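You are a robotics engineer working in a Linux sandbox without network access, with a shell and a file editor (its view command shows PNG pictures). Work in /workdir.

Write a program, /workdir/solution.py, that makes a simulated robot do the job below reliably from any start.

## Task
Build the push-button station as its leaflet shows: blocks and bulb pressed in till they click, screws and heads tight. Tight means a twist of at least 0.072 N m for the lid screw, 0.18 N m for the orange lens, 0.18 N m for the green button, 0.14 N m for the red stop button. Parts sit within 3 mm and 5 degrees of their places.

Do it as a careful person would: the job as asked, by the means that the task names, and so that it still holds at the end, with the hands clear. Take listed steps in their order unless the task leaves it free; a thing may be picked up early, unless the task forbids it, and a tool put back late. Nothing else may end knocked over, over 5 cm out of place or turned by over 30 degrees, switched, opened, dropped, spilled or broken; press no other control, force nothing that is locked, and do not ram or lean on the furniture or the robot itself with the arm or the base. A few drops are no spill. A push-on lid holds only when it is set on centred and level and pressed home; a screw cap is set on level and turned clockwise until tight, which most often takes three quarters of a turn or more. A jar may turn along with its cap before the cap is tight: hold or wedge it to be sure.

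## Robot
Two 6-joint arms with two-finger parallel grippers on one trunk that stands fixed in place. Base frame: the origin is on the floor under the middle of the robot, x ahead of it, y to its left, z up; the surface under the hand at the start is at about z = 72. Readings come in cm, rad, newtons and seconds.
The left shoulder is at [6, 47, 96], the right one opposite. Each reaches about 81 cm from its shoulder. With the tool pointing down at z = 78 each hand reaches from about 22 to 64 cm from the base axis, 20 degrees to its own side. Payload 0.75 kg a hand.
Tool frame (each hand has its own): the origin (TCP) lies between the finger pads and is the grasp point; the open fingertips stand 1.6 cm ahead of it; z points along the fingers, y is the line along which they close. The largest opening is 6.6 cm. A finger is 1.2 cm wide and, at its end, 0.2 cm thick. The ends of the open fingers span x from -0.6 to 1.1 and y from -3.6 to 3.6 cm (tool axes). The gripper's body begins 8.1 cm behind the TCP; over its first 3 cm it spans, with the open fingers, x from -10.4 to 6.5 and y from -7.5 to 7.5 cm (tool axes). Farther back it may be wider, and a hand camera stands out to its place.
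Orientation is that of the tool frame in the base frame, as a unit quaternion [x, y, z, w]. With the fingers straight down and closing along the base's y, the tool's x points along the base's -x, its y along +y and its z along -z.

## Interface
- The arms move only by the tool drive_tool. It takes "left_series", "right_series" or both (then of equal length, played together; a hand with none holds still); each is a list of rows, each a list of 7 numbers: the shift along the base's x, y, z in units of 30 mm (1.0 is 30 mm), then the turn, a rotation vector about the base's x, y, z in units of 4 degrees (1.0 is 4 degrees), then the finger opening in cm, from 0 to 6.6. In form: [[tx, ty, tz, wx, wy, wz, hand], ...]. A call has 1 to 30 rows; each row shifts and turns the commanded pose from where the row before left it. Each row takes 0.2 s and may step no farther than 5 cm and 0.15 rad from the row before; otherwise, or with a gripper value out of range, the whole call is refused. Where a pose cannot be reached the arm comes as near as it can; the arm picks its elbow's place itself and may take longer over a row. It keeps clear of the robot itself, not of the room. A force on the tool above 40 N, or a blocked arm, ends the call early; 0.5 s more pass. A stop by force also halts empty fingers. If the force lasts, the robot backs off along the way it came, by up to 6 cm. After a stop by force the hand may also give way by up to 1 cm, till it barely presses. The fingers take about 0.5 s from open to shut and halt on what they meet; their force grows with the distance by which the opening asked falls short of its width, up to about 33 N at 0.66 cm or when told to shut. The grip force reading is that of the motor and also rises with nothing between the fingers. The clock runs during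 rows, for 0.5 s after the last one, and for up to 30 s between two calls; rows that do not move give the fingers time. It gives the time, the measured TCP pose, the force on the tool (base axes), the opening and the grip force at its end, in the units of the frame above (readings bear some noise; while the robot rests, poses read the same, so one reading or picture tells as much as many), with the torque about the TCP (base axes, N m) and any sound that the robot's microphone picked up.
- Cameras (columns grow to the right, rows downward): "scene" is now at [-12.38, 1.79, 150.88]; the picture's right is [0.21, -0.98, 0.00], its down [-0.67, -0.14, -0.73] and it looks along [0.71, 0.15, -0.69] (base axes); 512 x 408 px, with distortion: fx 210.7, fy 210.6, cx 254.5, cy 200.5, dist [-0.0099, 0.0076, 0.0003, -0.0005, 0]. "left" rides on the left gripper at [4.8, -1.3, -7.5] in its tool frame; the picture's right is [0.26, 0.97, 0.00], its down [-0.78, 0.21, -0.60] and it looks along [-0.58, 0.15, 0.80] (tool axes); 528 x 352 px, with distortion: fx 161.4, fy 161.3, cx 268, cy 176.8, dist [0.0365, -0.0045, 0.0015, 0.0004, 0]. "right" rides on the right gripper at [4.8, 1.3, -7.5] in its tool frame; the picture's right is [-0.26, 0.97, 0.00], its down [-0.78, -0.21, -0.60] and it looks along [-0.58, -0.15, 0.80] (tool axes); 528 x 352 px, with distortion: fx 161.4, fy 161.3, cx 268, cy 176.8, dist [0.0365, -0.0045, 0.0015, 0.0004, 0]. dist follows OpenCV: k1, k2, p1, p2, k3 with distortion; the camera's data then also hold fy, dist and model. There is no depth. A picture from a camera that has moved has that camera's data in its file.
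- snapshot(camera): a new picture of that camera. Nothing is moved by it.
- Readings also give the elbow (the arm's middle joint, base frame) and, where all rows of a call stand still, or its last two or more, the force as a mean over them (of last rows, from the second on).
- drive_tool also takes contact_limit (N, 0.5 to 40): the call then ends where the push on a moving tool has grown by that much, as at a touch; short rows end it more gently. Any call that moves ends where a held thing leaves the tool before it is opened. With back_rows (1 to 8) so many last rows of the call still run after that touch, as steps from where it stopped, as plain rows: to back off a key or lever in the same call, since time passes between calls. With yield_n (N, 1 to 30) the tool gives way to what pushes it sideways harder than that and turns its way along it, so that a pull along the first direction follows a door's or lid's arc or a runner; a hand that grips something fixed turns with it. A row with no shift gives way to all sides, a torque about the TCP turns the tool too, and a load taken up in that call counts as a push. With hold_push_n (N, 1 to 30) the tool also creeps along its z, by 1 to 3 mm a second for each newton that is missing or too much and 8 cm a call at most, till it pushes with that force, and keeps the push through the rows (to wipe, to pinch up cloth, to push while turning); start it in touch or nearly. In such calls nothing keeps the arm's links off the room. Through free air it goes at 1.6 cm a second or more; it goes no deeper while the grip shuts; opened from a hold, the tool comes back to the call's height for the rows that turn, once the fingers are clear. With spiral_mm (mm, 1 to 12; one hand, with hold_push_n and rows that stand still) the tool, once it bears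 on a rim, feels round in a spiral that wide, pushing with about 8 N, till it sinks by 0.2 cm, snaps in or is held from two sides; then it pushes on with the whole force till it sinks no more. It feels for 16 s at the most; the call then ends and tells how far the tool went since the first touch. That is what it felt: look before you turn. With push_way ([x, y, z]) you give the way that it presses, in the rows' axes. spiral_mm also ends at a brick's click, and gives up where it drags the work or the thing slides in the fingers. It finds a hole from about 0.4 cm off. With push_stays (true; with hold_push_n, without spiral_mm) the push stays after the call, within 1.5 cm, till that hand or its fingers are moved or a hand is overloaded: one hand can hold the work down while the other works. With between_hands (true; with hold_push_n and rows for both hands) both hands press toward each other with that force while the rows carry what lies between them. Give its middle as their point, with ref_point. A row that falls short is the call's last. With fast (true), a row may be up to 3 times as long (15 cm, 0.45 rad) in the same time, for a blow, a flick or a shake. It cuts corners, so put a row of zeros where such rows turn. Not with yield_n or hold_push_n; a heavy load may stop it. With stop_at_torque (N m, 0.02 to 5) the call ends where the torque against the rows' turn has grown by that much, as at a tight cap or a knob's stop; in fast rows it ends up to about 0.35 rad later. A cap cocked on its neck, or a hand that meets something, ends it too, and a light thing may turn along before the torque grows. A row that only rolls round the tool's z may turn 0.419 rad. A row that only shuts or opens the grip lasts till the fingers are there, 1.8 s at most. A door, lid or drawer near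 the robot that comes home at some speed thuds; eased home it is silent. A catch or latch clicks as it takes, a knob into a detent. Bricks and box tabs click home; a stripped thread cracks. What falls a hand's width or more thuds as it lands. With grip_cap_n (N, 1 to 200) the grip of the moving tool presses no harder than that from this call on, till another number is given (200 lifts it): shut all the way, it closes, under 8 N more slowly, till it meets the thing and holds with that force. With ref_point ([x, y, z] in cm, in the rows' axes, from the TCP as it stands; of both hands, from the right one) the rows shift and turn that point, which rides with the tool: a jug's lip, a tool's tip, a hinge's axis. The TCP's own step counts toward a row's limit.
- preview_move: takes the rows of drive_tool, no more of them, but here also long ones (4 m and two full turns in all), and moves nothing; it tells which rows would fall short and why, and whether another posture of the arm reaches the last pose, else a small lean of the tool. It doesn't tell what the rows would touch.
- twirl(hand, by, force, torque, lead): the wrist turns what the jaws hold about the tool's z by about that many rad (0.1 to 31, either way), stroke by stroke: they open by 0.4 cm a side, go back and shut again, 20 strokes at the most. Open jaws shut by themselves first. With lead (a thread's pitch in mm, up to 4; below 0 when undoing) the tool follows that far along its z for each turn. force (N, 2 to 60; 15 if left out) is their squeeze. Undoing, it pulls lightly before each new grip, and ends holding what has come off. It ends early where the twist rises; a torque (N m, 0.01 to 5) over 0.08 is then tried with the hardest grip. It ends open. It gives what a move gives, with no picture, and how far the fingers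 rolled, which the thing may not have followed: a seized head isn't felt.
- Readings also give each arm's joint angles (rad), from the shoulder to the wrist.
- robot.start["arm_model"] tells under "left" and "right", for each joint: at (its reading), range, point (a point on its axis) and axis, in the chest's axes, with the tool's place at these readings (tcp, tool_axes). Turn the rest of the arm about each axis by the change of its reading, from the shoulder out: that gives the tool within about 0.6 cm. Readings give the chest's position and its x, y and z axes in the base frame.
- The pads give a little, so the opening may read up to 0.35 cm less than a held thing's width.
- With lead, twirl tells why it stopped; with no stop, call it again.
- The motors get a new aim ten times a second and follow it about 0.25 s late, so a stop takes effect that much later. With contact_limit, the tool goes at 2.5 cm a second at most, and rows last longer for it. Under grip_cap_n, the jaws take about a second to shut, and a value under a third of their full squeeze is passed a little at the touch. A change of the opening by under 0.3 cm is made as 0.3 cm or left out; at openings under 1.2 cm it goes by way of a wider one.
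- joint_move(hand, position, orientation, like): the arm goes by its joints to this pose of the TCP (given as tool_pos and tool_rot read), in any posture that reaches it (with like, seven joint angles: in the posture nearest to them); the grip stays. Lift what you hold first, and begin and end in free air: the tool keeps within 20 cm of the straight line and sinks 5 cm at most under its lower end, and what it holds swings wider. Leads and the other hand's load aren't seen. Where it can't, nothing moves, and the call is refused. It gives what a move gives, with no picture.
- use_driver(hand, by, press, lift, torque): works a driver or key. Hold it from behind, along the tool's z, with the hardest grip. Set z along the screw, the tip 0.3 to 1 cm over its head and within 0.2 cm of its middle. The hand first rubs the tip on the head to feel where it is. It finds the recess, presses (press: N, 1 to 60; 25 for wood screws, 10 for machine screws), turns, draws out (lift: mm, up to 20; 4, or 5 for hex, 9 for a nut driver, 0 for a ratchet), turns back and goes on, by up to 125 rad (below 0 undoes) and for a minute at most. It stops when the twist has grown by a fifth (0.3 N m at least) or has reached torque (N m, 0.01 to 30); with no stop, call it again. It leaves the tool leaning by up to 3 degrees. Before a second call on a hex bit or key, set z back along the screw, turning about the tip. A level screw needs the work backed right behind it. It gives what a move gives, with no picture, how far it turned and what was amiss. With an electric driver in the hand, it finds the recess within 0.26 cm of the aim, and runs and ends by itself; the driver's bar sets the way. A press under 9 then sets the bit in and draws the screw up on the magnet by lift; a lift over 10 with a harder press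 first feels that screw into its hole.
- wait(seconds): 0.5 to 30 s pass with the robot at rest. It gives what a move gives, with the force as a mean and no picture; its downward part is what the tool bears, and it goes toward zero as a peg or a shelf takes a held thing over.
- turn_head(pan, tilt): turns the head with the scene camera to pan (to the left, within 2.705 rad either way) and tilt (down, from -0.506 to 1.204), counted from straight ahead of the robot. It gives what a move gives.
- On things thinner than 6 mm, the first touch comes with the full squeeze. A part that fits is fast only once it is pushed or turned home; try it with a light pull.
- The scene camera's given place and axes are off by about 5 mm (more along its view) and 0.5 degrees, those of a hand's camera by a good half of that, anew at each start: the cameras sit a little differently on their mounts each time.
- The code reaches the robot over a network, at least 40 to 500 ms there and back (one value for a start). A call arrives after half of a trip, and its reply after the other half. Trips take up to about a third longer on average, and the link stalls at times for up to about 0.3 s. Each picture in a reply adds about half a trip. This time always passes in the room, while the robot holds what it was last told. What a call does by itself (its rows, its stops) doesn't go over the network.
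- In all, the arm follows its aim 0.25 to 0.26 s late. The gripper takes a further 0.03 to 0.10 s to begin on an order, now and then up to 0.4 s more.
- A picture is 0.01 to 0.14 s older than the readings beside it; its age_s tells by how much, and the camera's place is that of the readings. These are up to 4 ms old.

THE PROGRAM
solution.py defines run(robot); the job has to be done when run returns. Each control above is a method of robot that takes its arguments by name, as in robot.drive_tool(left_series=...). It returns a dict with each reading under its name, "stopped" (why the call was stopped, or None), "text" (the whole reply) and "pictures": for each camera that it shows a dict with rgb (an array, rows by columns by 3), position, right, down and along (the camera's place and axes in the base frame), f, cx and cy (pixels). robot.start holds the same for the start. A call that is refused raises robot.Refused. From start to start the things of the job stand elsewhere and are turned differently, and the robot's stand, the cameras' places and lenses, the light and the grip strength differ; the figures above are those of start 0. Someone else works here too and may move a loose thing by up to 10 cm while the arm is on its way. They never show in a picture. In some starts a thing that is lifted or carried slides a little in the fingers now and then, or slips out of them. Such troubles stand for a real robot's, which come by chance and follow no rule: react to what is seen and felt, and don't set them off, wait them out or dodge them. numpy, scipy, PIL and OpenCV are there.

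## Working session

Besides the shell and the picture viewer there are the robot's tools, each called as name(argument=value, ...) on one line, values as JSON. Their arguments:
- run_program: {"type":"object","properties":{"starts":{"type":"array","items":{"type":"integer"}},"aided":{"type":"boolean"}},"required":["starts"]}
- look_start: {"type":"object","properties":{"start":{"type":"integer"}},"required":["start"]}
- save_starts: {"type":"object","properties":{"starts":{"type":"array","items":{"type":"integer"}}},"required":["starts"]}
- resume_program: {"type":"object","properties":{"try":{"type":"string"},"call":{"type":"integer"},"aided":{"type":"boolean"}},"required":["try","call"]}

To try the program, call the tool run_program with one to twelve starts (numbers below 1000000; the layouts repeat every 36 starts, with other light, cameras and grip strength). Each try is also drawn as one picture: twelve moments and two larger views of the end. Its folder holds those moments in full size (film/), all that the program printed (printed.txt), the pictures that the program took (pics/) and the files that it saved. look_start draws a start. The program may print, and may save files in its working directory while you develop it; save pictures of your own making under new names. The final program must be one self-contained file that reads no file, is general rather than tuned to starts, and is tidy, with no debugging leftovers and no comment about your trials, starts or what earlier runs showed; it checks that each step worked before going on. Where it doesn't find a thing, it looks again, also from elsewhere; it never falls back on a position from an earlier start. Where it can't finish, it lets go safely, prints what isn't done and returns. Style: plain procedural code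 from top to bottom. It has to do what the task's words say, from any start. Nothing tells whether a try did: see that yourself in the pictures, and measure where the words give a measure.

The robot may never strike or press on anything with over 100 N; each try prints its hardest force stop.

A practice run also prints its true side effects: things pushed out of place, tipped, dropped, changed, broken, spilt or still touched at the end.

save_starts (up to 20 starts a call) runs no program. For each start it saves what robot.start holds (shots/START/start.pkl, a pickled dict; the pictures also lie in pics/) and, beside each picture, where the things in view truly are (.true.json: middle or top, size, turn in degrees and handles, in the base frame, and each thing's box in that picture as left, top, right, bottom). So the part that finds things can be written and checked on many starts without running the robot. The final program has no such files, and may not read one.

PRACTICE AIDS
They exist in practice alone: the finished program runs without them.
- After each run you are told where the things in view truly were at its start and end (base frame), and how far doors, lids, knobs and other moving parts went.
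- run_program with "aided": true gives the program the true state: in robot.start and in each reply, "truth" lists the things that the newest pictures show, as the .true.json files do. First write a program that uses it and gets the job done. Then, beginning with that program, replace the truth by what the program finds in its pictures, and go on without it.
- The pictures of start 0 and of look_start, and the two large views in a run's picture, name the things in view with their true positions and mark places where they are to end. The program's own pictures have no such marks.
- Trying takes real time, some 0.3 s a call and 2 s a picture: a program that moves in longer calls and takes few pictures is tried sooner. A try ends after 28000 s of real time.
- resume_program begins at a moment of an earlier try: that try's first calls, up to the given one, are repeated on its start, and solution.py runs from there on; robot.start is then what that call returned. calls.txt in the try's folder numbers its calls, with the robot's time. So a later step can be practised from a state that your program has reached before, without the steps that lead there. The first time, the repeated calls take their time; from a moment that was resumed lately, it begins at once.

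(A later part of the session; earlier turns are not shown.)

```bash
cd /workdir && cat src/30_vision.py src/40_arm.py src/45_room.py
```

```text
# ---------------------------------------------------------------- fitting shapes to pictures
# A view holds a picture, its lens, its camera's pose and the solids that ride in front of it.

def light_of(rgb):
    """A picture in linear light, in which a blurred edge is symmetric."""
    return cv2.GaussianBlur(255 * (rgb.astype(np.float32) / 255) ** 2.2, (0, 0), 0.5)


def view_of(picture):
    lens = np.array([[picture["f"], 0, picture["cx"]], [0, picture.get("fy", picture["f"]), picture["cy"]], [0, 0, 1]])
    axes = Rotation.from_matrix(np.c_[picture["right"], picture["down"], picture["along"]]).as_matrix()
    rgb = np.asarray(picture["rgb"], np.uint8)
    return {"rgb": rgb, "tone": light_of(rgb), "lens": lens, "dist": np.array(picture.get("dist", [0] * 5), float),
            "camera": pose(axes, picture["position"]), "solids": []}


def project(view, points):
    """Pixels and depths of points in the base frame."""
    local = (np.asarray(points, float) - view["camera"][:3, 3]) @ view["camera"][:3, :3]
    depth = np.maximum(local[..., 2], 1e-3)
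    x, y = np.clip(local[..., 0] / depth, -2.2, 2.2), np.clip(local[..., 1] / depth, -1.6, 1.6)
    k1, k2, p1, p2 = view["dist"][:4]
    r2 = x * x + y * y
    scale = 1 + k1 * r2 + k2 * r2 * r2
    bent = np.stack([x * scale + 2 * p1 * x * y + p2 * (r2 + 2 * x * x),
                     y * scale + 2 * p2 * x * y + p1 * (r2 + 2 * y * y)], axis=-1)
    return bent * view["lens"].diagonal()[:2] + view["lens"][:2, 2], local[..., 2]


def rays(view, pixels):
    flat = cv2.undistortPoints(np.asarray(pixels, float).reshape(-1, 1, 2), view["lens"], view["dist"])[:, 0]
    return unit(np.c_[flat, np.ones(len(flat))] @ view["camera"][:3, :3].T)


def on_level(view, pixels, z):
    """Where the lines of sight through pixels meet the height z."""
    eye, way = view["camera"][:3, 3], rays(view, pixels)
    return eye + way * ((z - eye[2]) / np.minimum(way[:, 2:], -1e-3))


def in_picture(view, pixels, depth, margin=4):
    rows, columns = view["rgb"].shape[:2]
    return (depth > 2) & (pixels > margin).all(-1) & (pixels < (columns - margin, rows - margin)).all(-1)


def hidden(eye, points, solids, inset=0.02):
    """Which points lie behind or inside one of the solids."""
    covered = np.zeros(len(points), bool)
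    sight = points - eye
    way = unit(sight)
    for corners, planes in solids:
        middle = corners.mean(0)
        radius2, offset = ((corners - middle) ** 2).sum(1).max(), middle - eye
        near = np.flatnonzero(~covered & (offset @ offset - (way @ offset) ** 2 < radius2))
        if len(near):
            rate = sight[near] @ planes[:, :3].T + 1e-12
            crossing = -(planes[:, :3] @ eye + planes[:, 3] + inset) / rate
            enter, leave = np.where(rate < 0, crossing, 0).max(1), np.where(rate > 0, crossing, 1).min(1)
            covered[near] = np.maximum(enter, 0) < np.minimum(leave, 1)
    return covered


def sample(image, pixels):
    return cv2.remap(image, pixels.astype(np.float32), None, cv2.INTER_LINEAR, borderMode=cv2.BORDER_REPLICATE)


def visible_edges(view, shape, T, others=()):
    """Numbers of the edge rows that the camera can see when the shape is at T."""
    edges, eye = shape["edges"], apply(inverse(T), view["camera"][:3, 3])
    sight = eye - edges[:, :3]
    first, second = (sight * edges[:, 6:9]).sum(1) > 0, (sight * edges[:, 9:12]).sum(1) > 0
    keep = np.flatnonzero((first != second) | (first & (edges[:, 12] > 0)))
    keep = keep[in_picture(view, *project(view, apply(T, edges[keep, :3])))]
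    keep = keep[~hidden(eye, edges[keep, :3], shape["solids"])]
    return keep[~hidden(view["camera"][:3, 3], apply(T, edges[keep, :3]), view["solids"] + list(others))]


def edge_pixels(view, edges, T):
    """For edge rows: points, pixels, normals in the picture, and the length in pixels that each stands for."""
    points = apply(T, edges[:, :3])
    pixels = project(view, points)[0]
    along = (project(view, points + 0.01 * edges[:, 3:6] @ T[:3, :3].T)[0] - pixels) / 0.01
    return points, pixels, unit(along[:, ::-1] * (1, -1)), np.linalg.norm(along, axis=1) * edges[:, 13]


def edge_candidates(view, pixels, normals, reach):
    """Offsets along the normals, and strengths (0 to 1), of the three clearest steps in colour near each pixel."""
    steps = np.arange(-reach - 1.5, reach + 1.6, 0.5)
    line = pixels[:, None] + steps[None, :, None] * normals[:, None]
    aside = (normals[:, ::-1] * (1, -1))[:, None]
    strips = [sample(view["tone"], line + k * aside) for k in (-1, 0, 1)]
    profile = sum(strips) / 3
    across = np.linalg.norm(profile[:, 4:] + profile[:, 3:-1] - profile[:, 1:-3] - profile[:, :-4], axis=2) / 3
    along = np.linalg.norm(strips[2] - strips[0], axis=2)[:, 3:-3] / 2
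    before, here, after = across[:, :-2], across[:, 1:-1], across[:, 2:]
    contrast = np.maximum(here - 1.2 * along, 0) * 20 / (profile[:, 3:-3].mean(2) + 2) ** 0.75
    peaks = np.where((here > before) & (here >= after), contrast, 0)
    best = np.argsort(-peaks, axis=1)[:, :3]
    offsets = steps[3:-3] + 0.25 * (after - before) / np.maximum(2 * here - before - after, 1e-6)
    strength = np.take_along_axis(peaks, best, 1)
    return np.take_along_axis(offsets, best, 1).clip(-99, 99), strength ** 2 / (strength ** 2 + 3.0 ** 2)


def pixel_gradient(view, points, pixels, normals):
    """How far each pixel moves along its normal for a shift of its point."""
    return np.stack([((project(view, points + 0.01 * axis)[0] - pixels) * normals).sum(1) / 0.01
                     for axis in np.eye(3)], axis=1)


def edge_evidence(view, shape, T, reach, others=()):
    """For each visible edge: how it moves in the picture as T is nudged, the steps in colour near it, its weight."""
    edges = shape["edges"][visible_edges(view, shape, T, others)]
    if not len(edges):
        return np.zeros((0, 6)), np.zeros((0, 3)), np.zeros((0, 3)), np.zeros(0)
    points, pixels, normals, spans = edge_pixels(view, edges, T)
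    gradient = pixel_gradient(view, points, pixels, normals)
    slopes = np.c_[gradient, np.cross(points - T[:3, 3], gradient)]
    return (slopes, *edge_candidates(view, pixels, normals, reach), np.minimum(spans, 6))


def best_step(evidence, known, pull, reach):
    """The step that best explains the evidence and the prior residuals; the share of edges found; their length."""
    slopes, offsets, strengths, weights = map(np.concatenate, zip(*evidence))
    step = np.zeros(slopes.shape[1])
    for width in np.geomspace(0.7 * reach, max(0.2 * reach, 0.5), 6):
        match = strengths * np.exp(-0.5 * ((offsets - (slopes @ step)[:, None]) / width) ** 2)
        share = match / (match.sum(1, keepdims=True) + 0.15) * (weights / (6 * width ** 2))[:, None]
        normal = (slopes.T * share.sum(1)) @ slopes + pull.T @ pull + 1e-3 * np.eye(len(step))
        step = np.linalg.solve(normal, slopes.T @ (share * offsets).sum(1) - pull.T @ known)
    match = strengths * np.exp(-0.5 * ((offsets - (slopes @ step)[:, None]) / 0.7) ** 2)
    return step, match.max(1) @ weights / (weights.sum() + 1e-9), weights.sum()


def fit(views, shape, T, prior, reaches=(6, 3, 2), others=()):
    """Moves a shape from T onto the edges in the views.

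    prior(T) gives residuals, in standard deviations, for what else is known about the pose.
    Returns the pose, the share of the visible edges that were found, and their length in pixels.
    """
    for reach in reaches:
        known = prior(T)
        pull = np.stack([(prior(nudge(T, 1e-4 * axis)) - known) / 1e-4 for axis in np.eye(6)], axis=1)
        evidence = [edge_evidence(view, shape, T, reach, others) for view in views]
        step, found, length = best_step(evidence, known, pull, reach)
        T = nudge(T, step)
    return T, found, length


def near_pose(T0, shift_sd, turn_sd):
    """A prior that ties a pose to T0 (cm and degrees, one number or one for each base axis)."""
    spread = np.r_[np.ones(3) * shift_sd, np.radians(np.ones(3) * turn_sd)]
    return lambda T: difference(T, T0) / spread
# ---------------------------------------------------------------- the arms: readings, errors and fine motion
# An arm's "errors" are the shift (3) and tilt (2) of its base, its joint offsets (6) and its camera's offset (6).

ERROR_SPREAD = np.r_[0.5, 0.5, 0.4, np.radians([0.5, 0.5, 0.8, 0.7, 0.7, 3, 3, 3]), 0.3, 0.3, 0.5, np.radians([0.3] * 3)]
FRICTION = np.array([5.2, 12, 7, 2, 3, 5]) / 1000
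SAG = np.array([0, 0.40, 0.52, 0.8, 1.0, 0]) / 1000
STIFFNESS = np.array([43, 250, 227, 78, 60, 10.4])


class Setback(Exception):
    """A step did not work and has to be begun again."""


def new_arm(hand):
    return {"hand": hand, "errors": np.zeros(17), "play": np.zeros(6), "opening": 6.6, "aim": None, "synced": False,
            "holds": None, "in hand": None}


def base_of(hand, errors):
    return shift(shoulder(hand) + errors[:3]) @ pose(rot([*errors[3:5], 0])) @ shift(-shoulder(hand))


def tool_at(hand, errors, q):
    return base_of(hand, errors) @ forward(hand, q + errors[5:11])


def camera_at(hand, errors, q):
    return tool_at(hand, errors, q) @ nudge(MOUNT[hand], errors[11:17])


def tool_pose(arm, q=None):
    """Where the tool truly is at the joint readings q, or now."""
    return tool_at(arm["hand"], arm["errors"], arm["q"] if q is None else q)


def readings_for(arm, T):
    """The joint readings at which the tool truly is at T."""
    return joints_for(arm["hand"], inverse(base_of(arm["hand"], arm["errors"])) @ T) - arm["errors"][5:11]


def blend(hand, angles, T):
    """Joint angles from two noisy readings of them: the angles themselves and a tool pose."""
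    trust = 1 / np.r_[[0.012] * 3, [0.0008] * 3]
    rows = np.vstack([jacobian(hand, angles) * trust[:, None], np.eye(6) / 0.0005])
    return angles + np.linalg.lstsq(rows, np.r_[difference(T, forward(hand, angles)) * trust, np.zeros(6)], rcond=None)[0]


def take_readings(cell, reply):
    for hand, arm in cell["arms"].items():
        T = pose(Rotation.from_quat(reply[hand + "_tool_rot"]).as_matrix(), reply[hand + "_tool_pos"])
        arm["q"] = blend(hand, np.array(reply[hand + "_joint angles"])[[0, 1, 3, 4, 5, 6]], T)
        arm["gap"] = reply[hand + "_finger_gap"]
        arm["force"] = np.array(reply.get(hand + "_mean force", reply[hand + "_wrist_force"]), float)
        arm["moment"] = np.array(reply[hand + "_moment"], float)
    cell["clicks"] += sum("snap" in line or "click" in line for line in reply["text"].split("\n") if line.startswith("heard"))


def rows_between(hand, start, end):
    """Rows that follow the straight line between two sets of joint angles."""
    roll_only = np.abs(end - start)[:5].max() < 1e-9
    count = 1
    while True:
        poses = [forward(hand, start + (end - start) * k / count) for k in range(count + 1)]
        steps = np.array([difference(b, a) for a, b in zip(poses, poses[1:])])
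        excess = max(np.linalg.norm(steps[:, :3], axis=1).max() / 4.0,
                     np.linalg.norm(steps[:, 3:], axis=1).max() / (0.4 if roll_only else 0.145))
        if excess <= 1:
            return np.c_[steps[:, :3] / 3, np.degrees(steps[:, 3:]) / 4].tolist()
        count = max(count + 1, int(count * excess))


def drive(cell, arm, aims, opening=None, **limits):
    """Sends the motors through the joint aims. Returns why the arm stopped early, or None."""
    hand, rows = arm["hand"], []
    if opening is not None:
        arm["opening"] = float(np.clip(opening, 0, 6.6))
    for aim in aims:
        rows += [row + [arm["opening"]] for row in rows_between(hand, arm["aim"], aim)]
        arm["aim"] = aim
    for first in range(0, len(rows), 30):
        reply = cell["robot"].drive_tool(**{hand + "_series": rows[first:first + 30]}, **limits)
        take_readings(cell, reply)
        stop = reply["stopped"] or ("out of reach" if "out of reach" in reply["text"] else None)
        if stop:
            arm["aim"], arm["synced"] = arm["q"].copy(), False
            return stop
    return None


def sag(hand, q):
    """What has to be added to joint aims to bear the arm's own weight."""
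    T, axes, points = arm_chain(hand, q)
    return SAG * (axes * np.cross(apply(T, (0.6, 0, -10.5)) - points, Z)).sum(1)


def synchronise(cell, arm):
    """In free air: gives the motors an aim that is known exactly, at the place where the arm is."""
    aim = arm["q"] + sag(arm["hand"], arm["q"])
    T = forward(arm["hand"], aim)
    try:
        reply = cell["robot"].joint_move(hand=arm["hand"], position=T[:3, 3].tolist(), like=np.insert(aim, 2, 0).tolist(),
                                         orientation=Rotation.from_matrix(T[:3, :3]).as_quat().tolist())
    except cell["robot"].Refused:
        arm["aim"] = arm["q"].copy() if arm["aim"] is None else arm["aim"]
        return
    take_readings(cell, reply)
    arm["aim"], arm["synced"] = aim, not reply["stopped"]


def send(cell, arm, aims, opening=None):
    stop = drive(cell, arm, aims, opening)
    if stop:
        raise Setback(f"the {arm['hand']} arm stopped: {stop}")


def follow(cell, arm, path, opening=None, rest=0):
    """Takes the arm through the joint readings of a path, against its weight and its friction."""
    aims = []
    for before, q in zip([arm["q"], *path], path):
        arm["play"] = np.clip(arm["play"] + (q - before) / FRICTION, -1, 1)
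        aims.append(q + sag(arm["hand"], q) + FRICTION * arm["play"])
    send(cell, arm, aims + aims[-1:] * rest, opening)


def glide(cell, arm, T, stride=1.5, opening=None, rest=0):
    """Takes the tool to T along a straight line, to within some millimetres."""
    start = tool_pose(arm)
    step = difference(T, start)
    count = int(np.linalg.norm(step[:3]) / stride + np.linalg.norm(step[3:]) / 0.14) + 1
    follow(cell, arm, [readings_for(arm, nudge(start, step * (k + 1) / count)) for k in range(count)], opening, rest)


def shift_command(cell, arm, ways, opening=None):
    """Shifts the commanded pose by each of the ways, all counted from where it is now."""
    command = forward(arm["hand"], arm["aim"])
    send(cell, arm, [joints_for(arm["hand"], shift(way) @ command) for way in ways], opening)


def set_fingers(cell, arm, opening, rows=2):
    send(cell, arm, [arm["aim"]] * rows, opening)


def align(cell, arm, T, point, tolerance, up=Z):
    """In free air: comes down onto T again and again, till a point of the tool is over its place.

    Friction and the coarse steps of the motors spoil small corrections. So each try comes the same way,
    from above and from one side, with the same commanded orientation. Returns by how much the point is off.
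    """
    hand, q = arm["hand"], readings_for(arm, T)
    aside = unit(np.cross(Z, T[:3, 3] - shoulder(hand)))
    rates = np.linalg.solve(jacobian(hand, q), np.c_[np.r_[-up, 0, 0, 0], np.r_[-aside, 0, 0, 0]])
    side = 1 if rates[0, 0] * rates[0, 1] >= 0 else -1
    play = (rates @ (1.5, 0.7 * side) / FRICTION).clip(-1, 1)
    command = forward(hand, q + sag(hand, q) + FRICTION * play)
    ways = [2.0 * up, 2.2 * up + 0.8 * side * aside, 2.2 * up + 0.8 * side * aside] + [k * up for k in (2.0, 1.2, 0.7, 0.3, 0)]
    for tries in range(10):
        send(cell, arm, [joints_for(hand, shift(way) @ command) for way in ways])
        arm["play"] = play
        miss = apply(tool_pose(arm), point) - apply(T, point)
        if np.linalg.norm(miss - (miss @ up) * up) < tolerance * (1 + tries / 8) and -0.15 < miss @ up < 0.3:
            break
        command = shift(-miss * max(1 - 0.2 * tries, 0.5)) @ command
    return miss


def lower(cell, arm, point, goal, up=Z, give=0.45):
    """Comes down till a point of the tool is level with the goal, or till it bears on something.

    Returns how high above the goal it has stayed.
    """
    height, lost = (apply(tool_pose(arm), point) - goal) @ up, 0
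    for _ in range(25):
        if height < 0.06 or lost > give:
            break
        step = np.clip(0.7 * height, 0.14, 0.25 if lost > 0.15 else 0.45)
        shift_command(cell, arm, [-step * up])
        before, height = height, (apply(tool_pose(arm), point) - goal) @ up
        lost = max(0, lost + step - 1.3 * (before - height))
    return height


def bearing(arm, force):
    """What has to be added to the joint aims for the tool to exert a force (N)."""
    return jacobian(arm["hand"], arm["q"])[:3].T @ force / 100 / STIFFNESS


def photograph(cell, arm):
    hand = arm["hand"]
    view = view_of(cell["robot"].snapshot(camera=hand)["pictures"][hand])
    view.update(hand=hand, gap=arm["gap"], q=blend(hand, arm["q"], view["camera"] @ inverse(MOUNT[hand])))
    return place_view(view, arm["errors"])


def place_view(view, errors):
    """Puts a hand's picture, and the fingers in it, where they truly were."""
    view["tool"] = tool_at(view["hand"], errors, view["q"])
    view["camera"] = camera_at(view["hand"], errors, view["q"])
    view["solids"] = moved(join(fingers(view["gap"]), RAIL), view["tool"])["solids"]
    return view
# ---------------------------------------------------------------- what stands in the way
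# A relief is a map of the highest thing over each spot of the bench.

MAP_CORNER, MAP_STEP, MAP_SIZE = np.array([10.0, -70.0]), 0.2, (450, 700)
BODY_POINTS = np.array([(x, y, -8.1) for x in np.linspace(-10.4, 6.5, 7) for y in np.linspace(-7.5, 7.5, 6)]
                       + [(x, y, -20) for x in (-5, 5) for y in (-4, 4)])


def finger_points(gap):
    return np.array([(x, side * (gap / 2 + y), 1.6 - back)
                     for back in (0, 0.3, 0.6, 1, 1.5, 2.1, 2.8, 3.6, 4.6, 6.2) for side in (1, -1)
                     for x in np.linspace(-0.17 - 0.36 * back, 0.81 + 0.28 * back, 3)
                     for y in (0.1 * back, min(0.22 + 0.43 * back, 2.8))])


def solids_about(cell, without=()):
    """The solids of the robot's deck and of everything that is known to lie on the bench."""
    shapes = {"board": FIXTURES, "case": CASE}
    return [(apply(T, corners), planes @ inverse(T)) for name, T in cell["poses"].items() if name not in without
            for corners, planes in (shapes.get(name) or PARTS[name]["shape"])["solids"]] + DECK["solids"]


def widened(heights, radius):
    return cv2.dilate(heights, cv2.getStructuringElement(cv2.MORPH_ELLIPSE, (2 * round(radius / MAP_STEP) + 1,) * 2))


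def relief(cell, without=()):
    """The relief as it is ("fine"), and with a margin and the leaflet's stand ("wide")."""
    fine = np.full(MAP_SIZE, TABLE, np.float32)
    for corners, _ in sorted(solids_about(cell, without), key=lambda solid: solid[0][:, 2].max()):
        outline = cv2.convexHull(((corners[:, 1::-1] - MAP_CORNER[::-1]) / MAP_STEP * 16).astype(np.int32))
        cv2.fillConvexPoly(fine, outline, corners[:, 2].max(), shift=4)
    wide = widened(fine, 1.6)
    if "board" in cell["poses"]:
        planes = moved(LEAFLET, cell["poses"]["board"])["solids"][0][1]
        a, b, c, d = planes[planes[:, 0].argmin()]
        x, y = (np.indices(MAP_SIZE, np.float32).T * MAP_STEP + MAP_CORNER).T
        wide = np.maximum(wide, np.minimum(-(a * x + b * y + d) / c, 99) * (np.abs(y - cell["poses"]["board"][1, 3] + 3) < 30))
    return {"fine": fine, "wide": wide}


def height_at(heights, points):
    cells = np.rint((points[..., :2] - MAP_CORNER) / MAP_STEP).astype(int)
    return heights[cells[..., 0].clip(0, MAP_SIZE[0] - 1), cells[..., 1].clip(0, MAP_SIZE[1] - 1)]


def clearance(heights, T, points):
    """How high above a relief the lowest of some points is, for one pose of them or for many."""
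    placed = points @ np.swapaxes(T[..., :3, :3], -1, -2) + T[..., None, :3, 3]
    return (placed[..., 2] - height_at(heights, placed)).min(-1)


def travel(cell, arm, T, opening=None):
    """Takes the tool to T by its joints, lifting it and what it holds over all that lies on the way."""
    if not arm["synced"]:
        synchronise(cell, arm)
    start, end = arm["q"], readings_for(arm, T)
    path = np.linspace(start, end, int((np.abs(end - start) / (0.06, 0.06, 0.1, 0.14, 0.12, 0.14)).max()) + 2)
    cloud = [finger_points(arm["gap"]), BODY_POINTS] + ([] if opening is None else [finger_points(opening)])
    if arm["holds"]:
        cloud.append(apply(arm["in hand"], PARTS[arm["holds"]]["shape"]["edges"][::4, :3]))
    room, tools = relief(cell)["wide"], np.array([tool_pose(arm, q) for q in path])
    lifts = np.pad((1.5 - clearance(room, tools, np.vstack(cloud))).clip(0, 15), 1)
    lifts = np.max([lifts[:-2], lifts[1:-1], lifts[2:]], axis=0)
    lifts = np.minimum(np.maximum.accumulate(lifts), np.maximum.accumulate(lifts[::-1])[::-1])
    path[:, 1] -= lifts / np.linalg.norm((tools[:, :3, 3] - shoulder(arm["hand"]))[:, :2], axis=1)
    follow(cell, arm, [*path, end], opening)
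```

```bash
cd /workdir && cat src/50_survey.py src/60_finding.py
```

```text
# ---------------------------------------------------------------- survey and calibration

def pointing(hand, place, tilt, swing=0.0, roll=0.0):
    """A tool pose whose fingers lean by tilt, away from the shoulder and then swung aside (degrees)."""
    x, y = (np.asarray(place) - shoulder(hand))[:2]
    swing = radians(swing) * SIDE[hand]
    return pose(rot_z(atan2(y, x) + swing) @ rot_y(-radians(tilt)) @ DOWN @ rot_z(swing + radians(roll) * SIDE[hand]), place)


def viewpoint(cell, arm, spot, ahead, tilt=0.0, swing=0.0, roll=0.0):
    """A tool pose that points at a spot from a distance; it leans or stands back as far as reach and room ask."""
    room, cloud = relief(cell)["wide"], np.vstack([finger_points(6.6), BODY_POINTS])
    for _ in range(60):
        T = pointing(arm["hand"], spot, tilt, swing, roll) @ shift(-ahead * Z)
        q = readings_for(arm, T)
        if q[2] < 0.6 or q[1] > 1.15:
            tilt, swing, ahead = min(tilt + 3, 50), 0.9 * swing, ahead + (tilt == 50)
        elif clearance(room, T, cloud) < 1.5:
            ahead += 1
        else:
            break
    return T


def park(cell, arm):
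    T = pointing(arm["hand"], (38, 46 * SIDE[arm["hand"]], 100), 10)
    if np.linalg.norm(difference(T, tool_pose(arm))[:3]) > 6:
        travel(cell, arm, T)


def make_way(cell, arm):
    """Parks the other arm."""
    park(cell, next(other for other in cell["arms"].values() if other is not arm))


def find_station(cell):
    """Rough places of the board and the case, from the head's camera."""
    for tilt in (0.9, 1.05, 0.75):
        take_readings(cell, cell["robot"].turn_head(pan=0.0, tilt=tilt))
        view = view_of(cell["robot"].snapshot(camera="scene")["pictures"]["scene"])
        xs, ys = np.meshgrid(np.arange(15, 85, 0.5), np.arange(-45, 45, 0.5), indexing="ij")
        ground = sample(view["rgb"].astype(np.float32), project(view, np.stack([xs, ys, 0 * xs + 74.5], -1))[0]) + 8
        warmth = np.log(ground[..., 0] / ground[..., 2]).clip(0.15, 0.5)
        guesses = []
        for yaw in np.radians(np.arange(-30, 31, 10)):
            grid = np.abs(np.stack(np.meshgrid(*[np.arange(-16, 16.1, 0.5)] * 2, indexing="ij"), -1) @ rot_z(yaw)[:2, :2])
            inside, around = (grid < (5.5, 11.5)).all(-1), (grid < (8, 14.5)).all(-1)
            around &= ~inside
            score = cv2.filter2D(warmth, -1, (around / around.sum() - inside / inside.sum()).astype(np.float32))
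            guesses.append((score.max(), standing(xs.flat[score.argmax()], ys.flat[score.argmax()], BOARD_TOP, yaw)))
        case = max(guesses, key=lambda guess: guess[0])[1]
        case, case_found, _ = fit([view], CASE, case, lying_near(case, 1, 5), (4, 3, 2))
        board = case @ shift(-4 * X)
        board, board_found, _ = fit([view], BOARD, board, lying_near(board, 2, 5), (8, 4, 2))
        if case_found > 0.3 and board_found > 0.3:
            cell["poses"].update({"board": board, "case": case})
            return
    raise Setback("the case was not found")


def lying_near(T, shift_sd, turn_sd):
    return near_pose(T, (shift_sd, shift_sd, 0.01), (0.05, 0.05, turn_sd))


def survey_poses(cell, arm):
    """Poses from which a hand sees its side of the bench."""
    side, board = SIDE[arm["hand"]], cell["poses"]["board"]
    stops = [(-12, 38, 20, 0, 0, 0), (2, 40, 20, 0, 0, 60), (15, 35, 20, 10, 0, -20), (15, 20, 19, 10, 0, -30),
             (13, 4, 19, 20, 0, -40), (0, 20, 19, 0, 0, 40), (-13, 20, 19, 0, 0, -30), (-13, 2, 19, 0, 0, -50)]
    return [viewpoint(cell, arm, apply(board, (x, y * side, 0)), *rest) for x, y, *rest in stops]


def calibration_poses(cell, arm):
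    """Poses from which a hand sees the case, with its wrist bent and rolled in many ways."""
    side, case = SIDE[arm["hand"]], cell["poses"]["case"]
    stops = [(-7, -4, 11, 35, -60, -60), (-7, 8, 9, 0, 0, -150), (3, 7, 10, 35, 70, -70), (5, -4, 10, 40, 0, 0),
             (-1, 1, 10, 20, 0, 80), (-12, 14, 10, -20, 0, 150)]
    return [viewpoint(cell, arm, apply(case, (x, y * side, 4)), *rest) for x, y, *rest in stops]


def close_poses(cell, arm, spot, without=()):
    """Poses from which a hand sees a spot from near by and from three sides, as free from other things as can be."""
    others, choices = solids_about(cell, without), []
    for turn in (0, 45, -45, 90, -90):
        poses = [viewpoint(cell, arm, spot, 6, tilt, swing - turn, turn - swing) for tilt, swing in ((15, 70), (0, 0), (15, -70))]
        eyes = [(T @ MOUNT[arm["hand"]])[:3, 3] for T in poses]
        choices.append((sum(hidden(eye, spot + np.array([X, -X, Y, -Y]) + 0.6 * Z, others).sum() for eye in eyes), poses))
        if not choices[-1][0]:
            break
    return min(choices, key=lambda choice: choice[0])[1]


def look_from(cell, arm, poses):
    make_way(cell, arm)
    views = []
    for T in poses:
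        travel(cell, arm, T, 6.6)
        views.append(photograph(cell, arm))
    return views


def camera_offset(hand, views):
    """How the camera sits on its mount, from the outline of the open fingers in the mean of several pictures."""
    view = {**views[0], "tone": np.mean([v["tone"] for v in views], axis=0), "camera": MOUNT[hand], "solids": []}
    outline = moved({**fingers(view["gap"]), "solids": []}, inverse(MOUNT[hand]))
    starts = [shift((x, y, z)) @ MOUNT[hand] for x in (-0.3, 0.3) for y in (-0.3, 0.3) for z in (-0.7, 0, 0.7)]
    fits = [fit([view], outline, T, near_pose(MOUNT[hand], 0.5, 0.2), (24, 12, 5, 2)) for T in starts]
    T = max(fits, key=lambda result: result[1])[0]
    return difference(MOUNT[hand] @ inverse(T) @ MOUNT[hand], MOUNT[hand])


def locate_camera(view, scene):
    """The pose of a camera that may be some degrees off, from the edges of the scene; and the share found."""
    camera = view["camera"]
    seen = moved(scene, inverse(camera))
    turns = [(0, 0, 0), (1, 1, 1), (1, -1, -1), (-1, 1, -1), (-1, -1, 1)]
    fits = [fit([view], seen, camera @ pose(rot(0.04 * np.array(turn))), near_pose(camera, 1, 5), (14, 8, 4, 2))
            for turn in turns]
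    T, found, _ = max(fits, key=lambda result: result[1])
    return camera @ inverse(T) @ camera, found


def camera_slopes(view, errors):
    """How the camera of a view is nudged by each of its arm's errors."""
    here = camera_at(view["hand"], errors, view["q"])
    return np.stack([difference(camera_at(view["hand"], errors + 1e-5 * axis, view["q"]), here) / 1e-5
                     for axis in np.eye(17)], axis=1)


def calibrate(cell, arm, views):
    """Finds an arm's errors from its pictures of the board and the case."""
    hand, poses = arm["hand"], cell["poses"]
    expected, spread = np.r_[np.zeros(11), camera_offset(hand, views)], np.r_[ERROR_SPREAD[:11], [1e-4] * 6]
    scene = join(moved(BOARD, poses["board"]), moved(CASE, poses["case"]))
    located = [(view, *locate_camera(place_view(view, expected), scene)) for view in views]
    trust = 1 / np.r_[[0.15] * 3, [0.006] * 3]
    slopes = np.array([camera_slopes(view, expected) * trust[:, None] for view in views])
    misses = np.array([difference(camera, view["camera"]) * trust for view, camera, _ in located])
    weights = quality = np.array([found ** 4 for _, _, found in located]) / 0.6 ** 4
    for _ in range(8):
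        normal = np.einsum("n,nij,nik->jk", weights, slopes, slopes) + np.diag(spread ** -2.0)
        change = np.linalg.solve(normal, np.einsum("n,nij,ni->j", weights, slopes, misses))
        weights = quality / (1 + ((misses - slopes @ change) ** 2).mean(1))
    arm["errors"] = expected + change


def adjust_together(cell, views):
    """Refines both arms' errors and the places of board and case on all edges. Returns the share found."""
    spread = np.r_[ERROR_SPREAD[:11], ERROR_SPREAD[:11], [0.7, 0.7, 0.01] * 2]
    columns = {"left": slice(0, 11), "right": slice(11, 22), "board": slice(22, 25), "case": slice(25, 28)}
    arms, poses = cell["arms"], cell["poses"]
    for reach in (5, 3, 2, 2):
        evidence = []
        for view in views:
            errors = arms[view["hand"]]["errors"]
            by_errors = camera_slopes(place_view(view, errors), errors)[:, :11]
            for name, shape in (("board", BOARD), ("case", CASE)):
                slopes, *rest = edge_evidence(view, shape, poses[name], reach)
                lever = np.cross(poses[name][:3, 3] - view["camera"][:3, 3], slopes[:, :3])
                wide = np.zeros((len(slopes), len(spread)))
                wide[:, columns[view["hand"]]] = -np.c_[slopes[:, :3], slopes[:, 3:] + lever] @ by_errors
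                wide[:, columns[name]] = slopes[:, [0, 1, 5]]
                evidence.append((wide, *rest))
        known = np.r_[arms["left"]["errors"][:11], arms["right"]["errors"][:11], np.zeros(6)] / spread
        step, found, _ = best_step(evidence, 3 * known, np.diag(3 / spread), reach)
        for hand, arm in arms.items():
            arm["errors"][:11] += step[columns[hand]]
        for name in ("board", "case"):
            poses[name] = nudge(poses[name], np.insert(step[columns[name]], 2, [0, 0, 0]))
    for view in views:
        place_view(view, arms[view["hand"]]["errors"])
    return found


def get_bearings(cell):
    """Finds the station and calibrates both arms. Returns the pictures of the bench that were taken for it."""
    for arm in cell["arms"].values():
        park(cell, arm)
    for _ in range(3):
        find_station(cell)
        views = []
        for arm in cell["arms"].values():
            own = look_from(cell, arm, survey_poses(cell, arm) + calibration_poses(cell, arm))
            calibrate(cell, arm, own)
            park(cell, arm)
            views += own
        if adjust_together(cell, views) > 0.5:
            return views
    raise Setback("the arms could not be calibrated")
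# ---------------------------------------------------------------- finding loose parts
# A colour is log(red / green), log(blue / green) and log(brightness), each taken against the board's wood
# in the same light; then the spread of these three.

COLOURS = {"wood": (0, 0, -0.05, 0.04, 0.06, 0.35), "mat": (-0.24, 0.3, -0.06, 0.05, 0.06, 0.13),
           "white": (-0.2, 0.31, 0.35, 0.05, 0.06, 0.2), "black": (-0.19, 0.3, -0.95, 0.07, 0.09, 0.3),
           "red": (0.85, 0.22, -0.8, 0.22, 0.1, 0.5), "green": (-0.9, -0.18, 0.1, 0.2, 0.15, 0.5),
           "orange": (0.36, -0.5, -0.2, 0.08, 0.3, 0.5), "yellow": (0, -0.85, 0.1, 0.05, 0.3, 0.5),
           "cream": (-0.13, -0.05, 0.15, 0.035, 0.06, 0.3)}
PATCH, OUTLINE, RECOGNISED = 72, 44, 0.28


def on_bench(cell, points):
    local = apply(inverse(cell["poses"]["board"]), points)
    return (local[..., 0] > -19) & (local[..., 0] < 30) & (np.abs(local[..., 1] - 2) < 53)


def tints(cell, view):
    """For each colour, how likely each pixel of a view is to show it (0 to 255)."""
    if "tints" in view:
        return view["tints"]
    red, green, blue = np.log(cv2.GaussianBlur(view["rgb"].astype(np.float32), (0, 0), 0.6) + 10).transpose(2, 0, 1)
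    features = np.array([red - green, blue - green, green])
    coarse = features[:, 2::4, 2::4].copy()
    ground = on_level(view, np.indices(coarse.shape[1:]).reshape(2, -1).T[:, ::-1] * 4 + 2, BOARD_TOP)
    local = np.abs(apply(inverse(cell["poses"]["board"]), ground)).reshape(*coarse.shape[1:], 3)
    on_board = (local < (16.2, 36.7, 1)).all(-1)
    fixed = solids_about(cell, PARTS) + moved(LEAFLET, cell["poses"]["board"])["solids"]
    covered = hidden(view["camera"][:3, 3], ground, view["solids"] + fixed, 0).reshape(on_board.shape)
    bare = on_bench(cell, ground).reshape(on_board.shape) & ~covered
    coarse[:2, ~on_board] -= np.float32(COLOURS["mat"][:2])[:, None]
    cast = np.median(coarse[:2, bare | (bare.sum() < 100)], axis=1)[:, None, None]
    weight = np.float32(bare & (np.abs(coarse[:2] - cast).sum(0) < 0.15)) + 1e-4
    for _ in range(2):
        shade = cv2.GaussianBlur(coarse[2] * weight, (0, 0), 4) / cv2.GaussianBlur(weight, (0, 0), 4)
        weight /= 1 + ((coarse[2] - shade) / 0.12) ** 2
    features[:2] -= cast
    features[2] -= cv2.resize(shade, green.shape[::-1])
    odds = {}
    for colour, numbers in COLOURS.items():
        mean, spread = np.float32(numbers).reshape(2, 3, 1, 1)
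        odds[colour] = (1 + (((features - mean) / spread) ** 2).sum(0) / 6) ** -5 / np.sqrt(spread.prod())
    odds["mat"] *= cv2.resize(np.float32(1.01 - on_board), green.shape[::-1])
    total = sum(odds.values())
    odds["steel"] = odds["white"] + odds["black"]
    view["tints"] = {colour: np.uint8(255 * (1.5 * part / total - 0.3).clip(0, 1)) for colour, part in odds.items()}
    view["tints"]["open"] = cv2.resize(cv2.erode(np.uint8(255 * ~covered), None), green.shape[::-1])
    return view["tints"]


def clear_views(views, spot, others, count):
    """The nearest views that have a free sight of a spot."""
    probes = spot + 1.2 * np.array([X, -X, Y, -Y, 0.5 * Z])
    rated = []
    for view in views:
        eye = view["camera"][:3, 3]
        seen = (in_picture(view, *project(view, probes)) & ~hidden(eye, probes, view["solids"] + others)).mean()
        if seen > 0.5:
            rated.append((np.linalg.norm(eye - spot) / seen ** 2, view))
    return [view for _, view in sorted(rated, key=lambda entry: entry[0])[:count]]


def patch_of(cell, view, part, spot, others):
    """The part's colours in a view, on a square that faces the camera around a spot."""
    eye = view["camera"][:3, 3]
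    along = unit(spot - eye)
    right = unit(np.cross(view["camera"][:3, 1], along))
    axes, step = np.array([right, np.cross(along, right), along]), part["radius"] / 17
    points = spot + (np.indices((PATCH, PATCH)).reshape(2, -1).T[:, ::-1] - PATCH / 2) * step @ axes[:2]
    pixels, depth = project(view, points.reshape(PATCH, PATCH, 3))
    own, grey = (sample(tints(cell, view)[colour], pixels) / np.float32(255) for colour in (part["colour"], "steel"))
    ground = eye + (points - eye) * ((BOARD_TOP + 0.02 - eye[2]) / np.minimum(points[:, 2:] - eye[2], -0.1))
    known = on_bench(cell, ground) & ~hidden(eye, ground, view["solids"] + others, 0)
    known = known.reshape(PATCH, PATCH) & in_picture(view, pixels, depth, 1)
    layers = np.dstack([np.maximum(own, 0.35 * grey), np.maximum(grey, 0.35 * own), 1 - own]) * known[..., None]
    return {"eye": eye, "axes": axes, "spot": spot, "scale": np.linalg.norm(spot - eye) / step, "layers": layers,
            "coloured": (known * own).sum()}


def in_patch(patch, points):
    local = (points - patch["eye"]) @ patch["axes"].T
    return local[..., :2] / local[..., 2:] * patch["scale"]


def silhouettes(patch, part, poses):
    """For each pose, where a patch would show the part's colour, and where its other materials."""
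    drawn = np.zeros((len(poses), OUTLINE, OUTLINE, 2), np.float32)
    placed = [corners @ poses[:, :3, :3].transpose(0, 2, 1) + poses[:, None, :3, 3] for corners, _ in part["paint"]]
    polygons = [np.int32((0.97 * in_patch(patch, corners) + OUTLINE / 2) * 16) for corners in placed]
    for k, order in enumerate(np.argsort([-corners.mean(1) @ patch["axes"][2] for corners in placed], axis=0).T):
        for j in order:
            cv2.fillConvexPoly(drawn[k], cv2.convexHull(polygons[j][k]), (1, 0) if part["paint"][j][1] else (0, 1), shift=4)
    return drawn


def overlap(patches, part, poses, shifts):
    """How well the part's outline covers its colours (0 to 1), at each pose moved by each shift."""
    common, either = 0, 30
    for patch in patches:
        corners = np.rint(in_patch(patch, patch["spot"] + shifts) + (PATCH - OUTLINE) / 2).clip(0, PATCH - OUTLINE)
        windows = np.array([patch["layers"][y:y + OUTLINE, x:x + OUTLINE] for x, y in corners.astype(int)])
        drawn = silhouettes(patch, part, poses)
        common += np.tensordot(drawn, windows[..., :2], ((1, 2, 3),) * 2)
        either += np.tensordot(drawn[..., 0] + drawn[..., 1], windows[..., 2], ((1, 2),) * 2) + patch["coloured"]
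    return common / either


def upright(up):
    """The least rotation that turns a direction upward."""
    return rot(unit(np.cross(up, Z) + 1e-9 * Y) * acos(np.clip(up[2], -1, 1)))


def resting(part, R, spot, level):
    """The pose of a part that is turned by R, with its middle over a spot and its lowest point at a level."""
    x, y = spot[:2] - (R @ part["middle"])[:2]
    return pose(R, (x, y, level - (part["corners"] @ R[2]).min()))


def ways_to_lie(cell, part, spot):
    """Poses in which a part may lie near a spot: on the board, on the mat or across the step between them."""
    board = cell["poses"]["board"]
    local = apply(inverse(board), spot)[:2]
    beyond = np.abs(local) - (16.5, 37)
    edge = np.cross(Z, board[:3, beyond.argmax()]) * np.sign(local[beyond.argmax()])
    grounds = [(0, BOARD_TOP)] * int(beyond.max() < 1.5) + [(0, TABLE)] * int(beyond.max() > 0)
    grounds += [(radians(14), TABLE), (radians(28), TABLE)] * int(-1 < beyond.max() < 3)
    return [resting(part, rot(tilt * edge) @ rot_z(2 * pi * k / 24) @ upright(up), spot, level)
            for tilt, level in grounds for up in part["rests"]
            for k in range(24 // part["turns"] if abs(up[2]) == 1 else 24)]


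def screw_hole(cell, name, spot):
    """The hole of the screws' holder that lies at a spot, if the part is a screw."""
    holes = apply(cell["poses"]["board"], SCREW_HOLES)
    return next((hole for hole in holes if name.endswith("screw") and np.linalg.norm((hole - spot)[:2]) < 1), None)


def recognise(cell, views, name, spot):
    """The pose near a spot that best fits a part, and its score (0 to 1)."""
    part, others, hole = PARTS[name], solids_about(cell, [name]), screw_hole(cell, name, spot)
    views = clear_views(views, spot if hole is None else hole, others, 3)
    if not views:
        return None, 0
    if hole is not None:
        T = standing(*hole[:2], BOARD_TOP)
        return fit(views, SCREW, T, near_pose(T, (0.2, 0.2, 0.05), 0.5), (5, 3, 2), others)[:2]
    patches = [patch_of(cell, view, part, spot, others) for view in views]
    poses = np.array(ways_to_lie(cell, part, spot))
    shifts = np.array(list(product(range(-7, 8), range(-7, 8), [0]))) * part["radius"] / 10
    scores = overlap(patches, part, poses, shifts)
    results, tried = [(None, 0)], []
    for k in np.argsort(-scores.max(1))[:40]:
        T = shift(shifts[scores[k].argmax()]) @ poses[k]
        fresh = all(np.linalg.norm(difference(T, other)[3:]) > 0.4 for other in tried)
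        if len(tried) < 4 and scores[k].max() > max(0.25, scores.max() - 0.1) and fresh:
            tried.append(T)
            level = (part["rests"] @ T[2, :3]).max() > 0.999
            for height_sd, tilt_sd, belief in [(0.04, 0.3, 1)] * int(level) + [(0.3, 8, 0.88 if level else 0.95)]:
                prior = near_pose(T, (*[0.2 + part["radius"] / 20] * 2, height_sd), (tilt_sd, tilt_sd, 8))
                T, found, _ = fit(views, part["shape"], T, prior, (int(3 + part["radius"]), 4, 2, 2), others)
                results.append((T, belief * overlap(patches, part, T[None], np.zeros((1, 3)))[0, 0] * found ** 0.5))
    return max(results, key=lambda result: result[1])


def likely_spots(cell, views, name, count):
    """The spots of the bench at which the views agree most on a part's colour."""
    part, board = PARTS[name], cell["poses"]["board"]
    plan = np.stack(np.meshgrid(np.arange(-18.5, 29, 0.5), np.arange(-50, 55, 0.5), [0], indexing="ij"), -1)[:, :, 0]
    plan[..., 2] = part["lying height"] - (BOARD_TOP - TABLE) * (np.abs(plan) > (17.5, 38, 1)).any(-1)
    points = apply(board, plan)
    votes, weights = 0, 0.3
    for view in views:
        pixels, depth = project(view, points)
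        weight = (25 / np.linalg.norm(points - view["camera"][:3, 3], axis=-1).clip(22)) ** 3
        weight *= in_picture(view, pixels, depth) * sample(tints(cell, view)["open"], pixels) / 255
        votes, weights = votes + weight * sample(tints(cell, view)[part["colour"]], pixels) / 255, weights + weight
    size = 0.6 * np.ptp(part["corners"][:, :2], axis=0).mean()
    agreement = cv2.GaussianBlur(votes / weights, (0, 0), size) - 1.5 * cv2.GaussianBlur(votes / weights, (0, 0), 2.5 * size)
    spots = []
    for _ in range(count):
        spots.append(points.reshape(-1, 3)[agreement.argmax()])
        agreement[np.linalg.norm(points - spots[-1], axis=-1) < max(3, size)] = -1
    return spots


def edges_found(views, shape, T, others=()):
    """The share of a shape's edges that show where they would be at T."""
    return fit(views, shape, T, near_pose(T, 0.03, 0.3), (2,), others)[1]


def note_part(cell, views, name, T):
    """Keeps the pose of a part. The lid's ends are alike but for its ribs."""
    if name == "lid":
        T = max((T, T @ pose(rot_z(pi))), key=lambda turned: edges_found(views, join(RIBS, {**LID, "edges": LID["edges"][:0]}), turned))
    cell["poses"][name] = T


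def search(cell, views, names):
    """Looks for parts all over the views. Returns, for each, the spots where it might be."""
    spots = {}
    for name in sorted(names, key=lambda name: (name.endswith("plate"), -PARTS[name]["radius"])):
        cell["poses"].pop(name, None)
        taken = [middle_of(cell, other) for other in PARTS if other in cell["poses"]]
        holes = list(apply(cell["poses"]["board"], SCREW_HOLES)) if name.endswith("screw") else []
        spots[name] = [spot for spot in holes + likely_spots(cell, views, name, 6)
                       if all(np.linalg.norm((spot - other)[:2]) > 1.8 for other in taken)]
        best = (None, 0)
        for spot in spots[name]:
            if best[1] < 0.55:
                best = max(best, recognise(cell, views, name, spot), key=lambda result: result[1])
        if best[1] > RECOGNISED:
            note_part(cell, views, name, best[0])
    return spots


def middle_of(cell, name):
    return apply(cell["poses"][name], PARTS[name]["middle"])


def nearest_arm(cell, spot):
    return cell["arms"]["left" if spot[1] > 0 else "right"]


def inspect(cell, name, spot):
    """Takes a close look at a spot. Returns whether the part is there."""
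    arm = nearest_arm(cell, spot)
    views = look_from(cell, arm, close_poses(cell, arm, spot, [name]))
    T, score = recognise(cell, views, name, spot)
    cell["poses"].pop(name, None)
    debug("inspect", cell, views[1], PARTS[name]["shape"], shift(spot) if T is None else T, name, score, spot, dump=views)
    if score > RECOGNISED:
        note_part(cell, views, name, T)
    return name in cell["poses"]


def locate(cell, name):
    """Measures where a loose part lies. If it is not where it was, the whole bench is searched anew."""
    if name in cell["poses"] and inspect(cell, name, middle_of(cell, name)):
        return
    views = [view for arm in cell["arms"].values() for view in look_from(cell, arm, survey_poses(cell, arm))]
    loose = [other for other in PARTS if other not in cell["fitted"]]
    for other in loose:
        cell["poses"].pop(other, None)
    spots = search(cell, views, loose)[name][:3]
    if not any(inspect(cell, name, spot) for spot in ([middle_of(cell, name)] if name in cell["poses"] else []) + spots):
        raise Setback(f"the {name} was not found")
```

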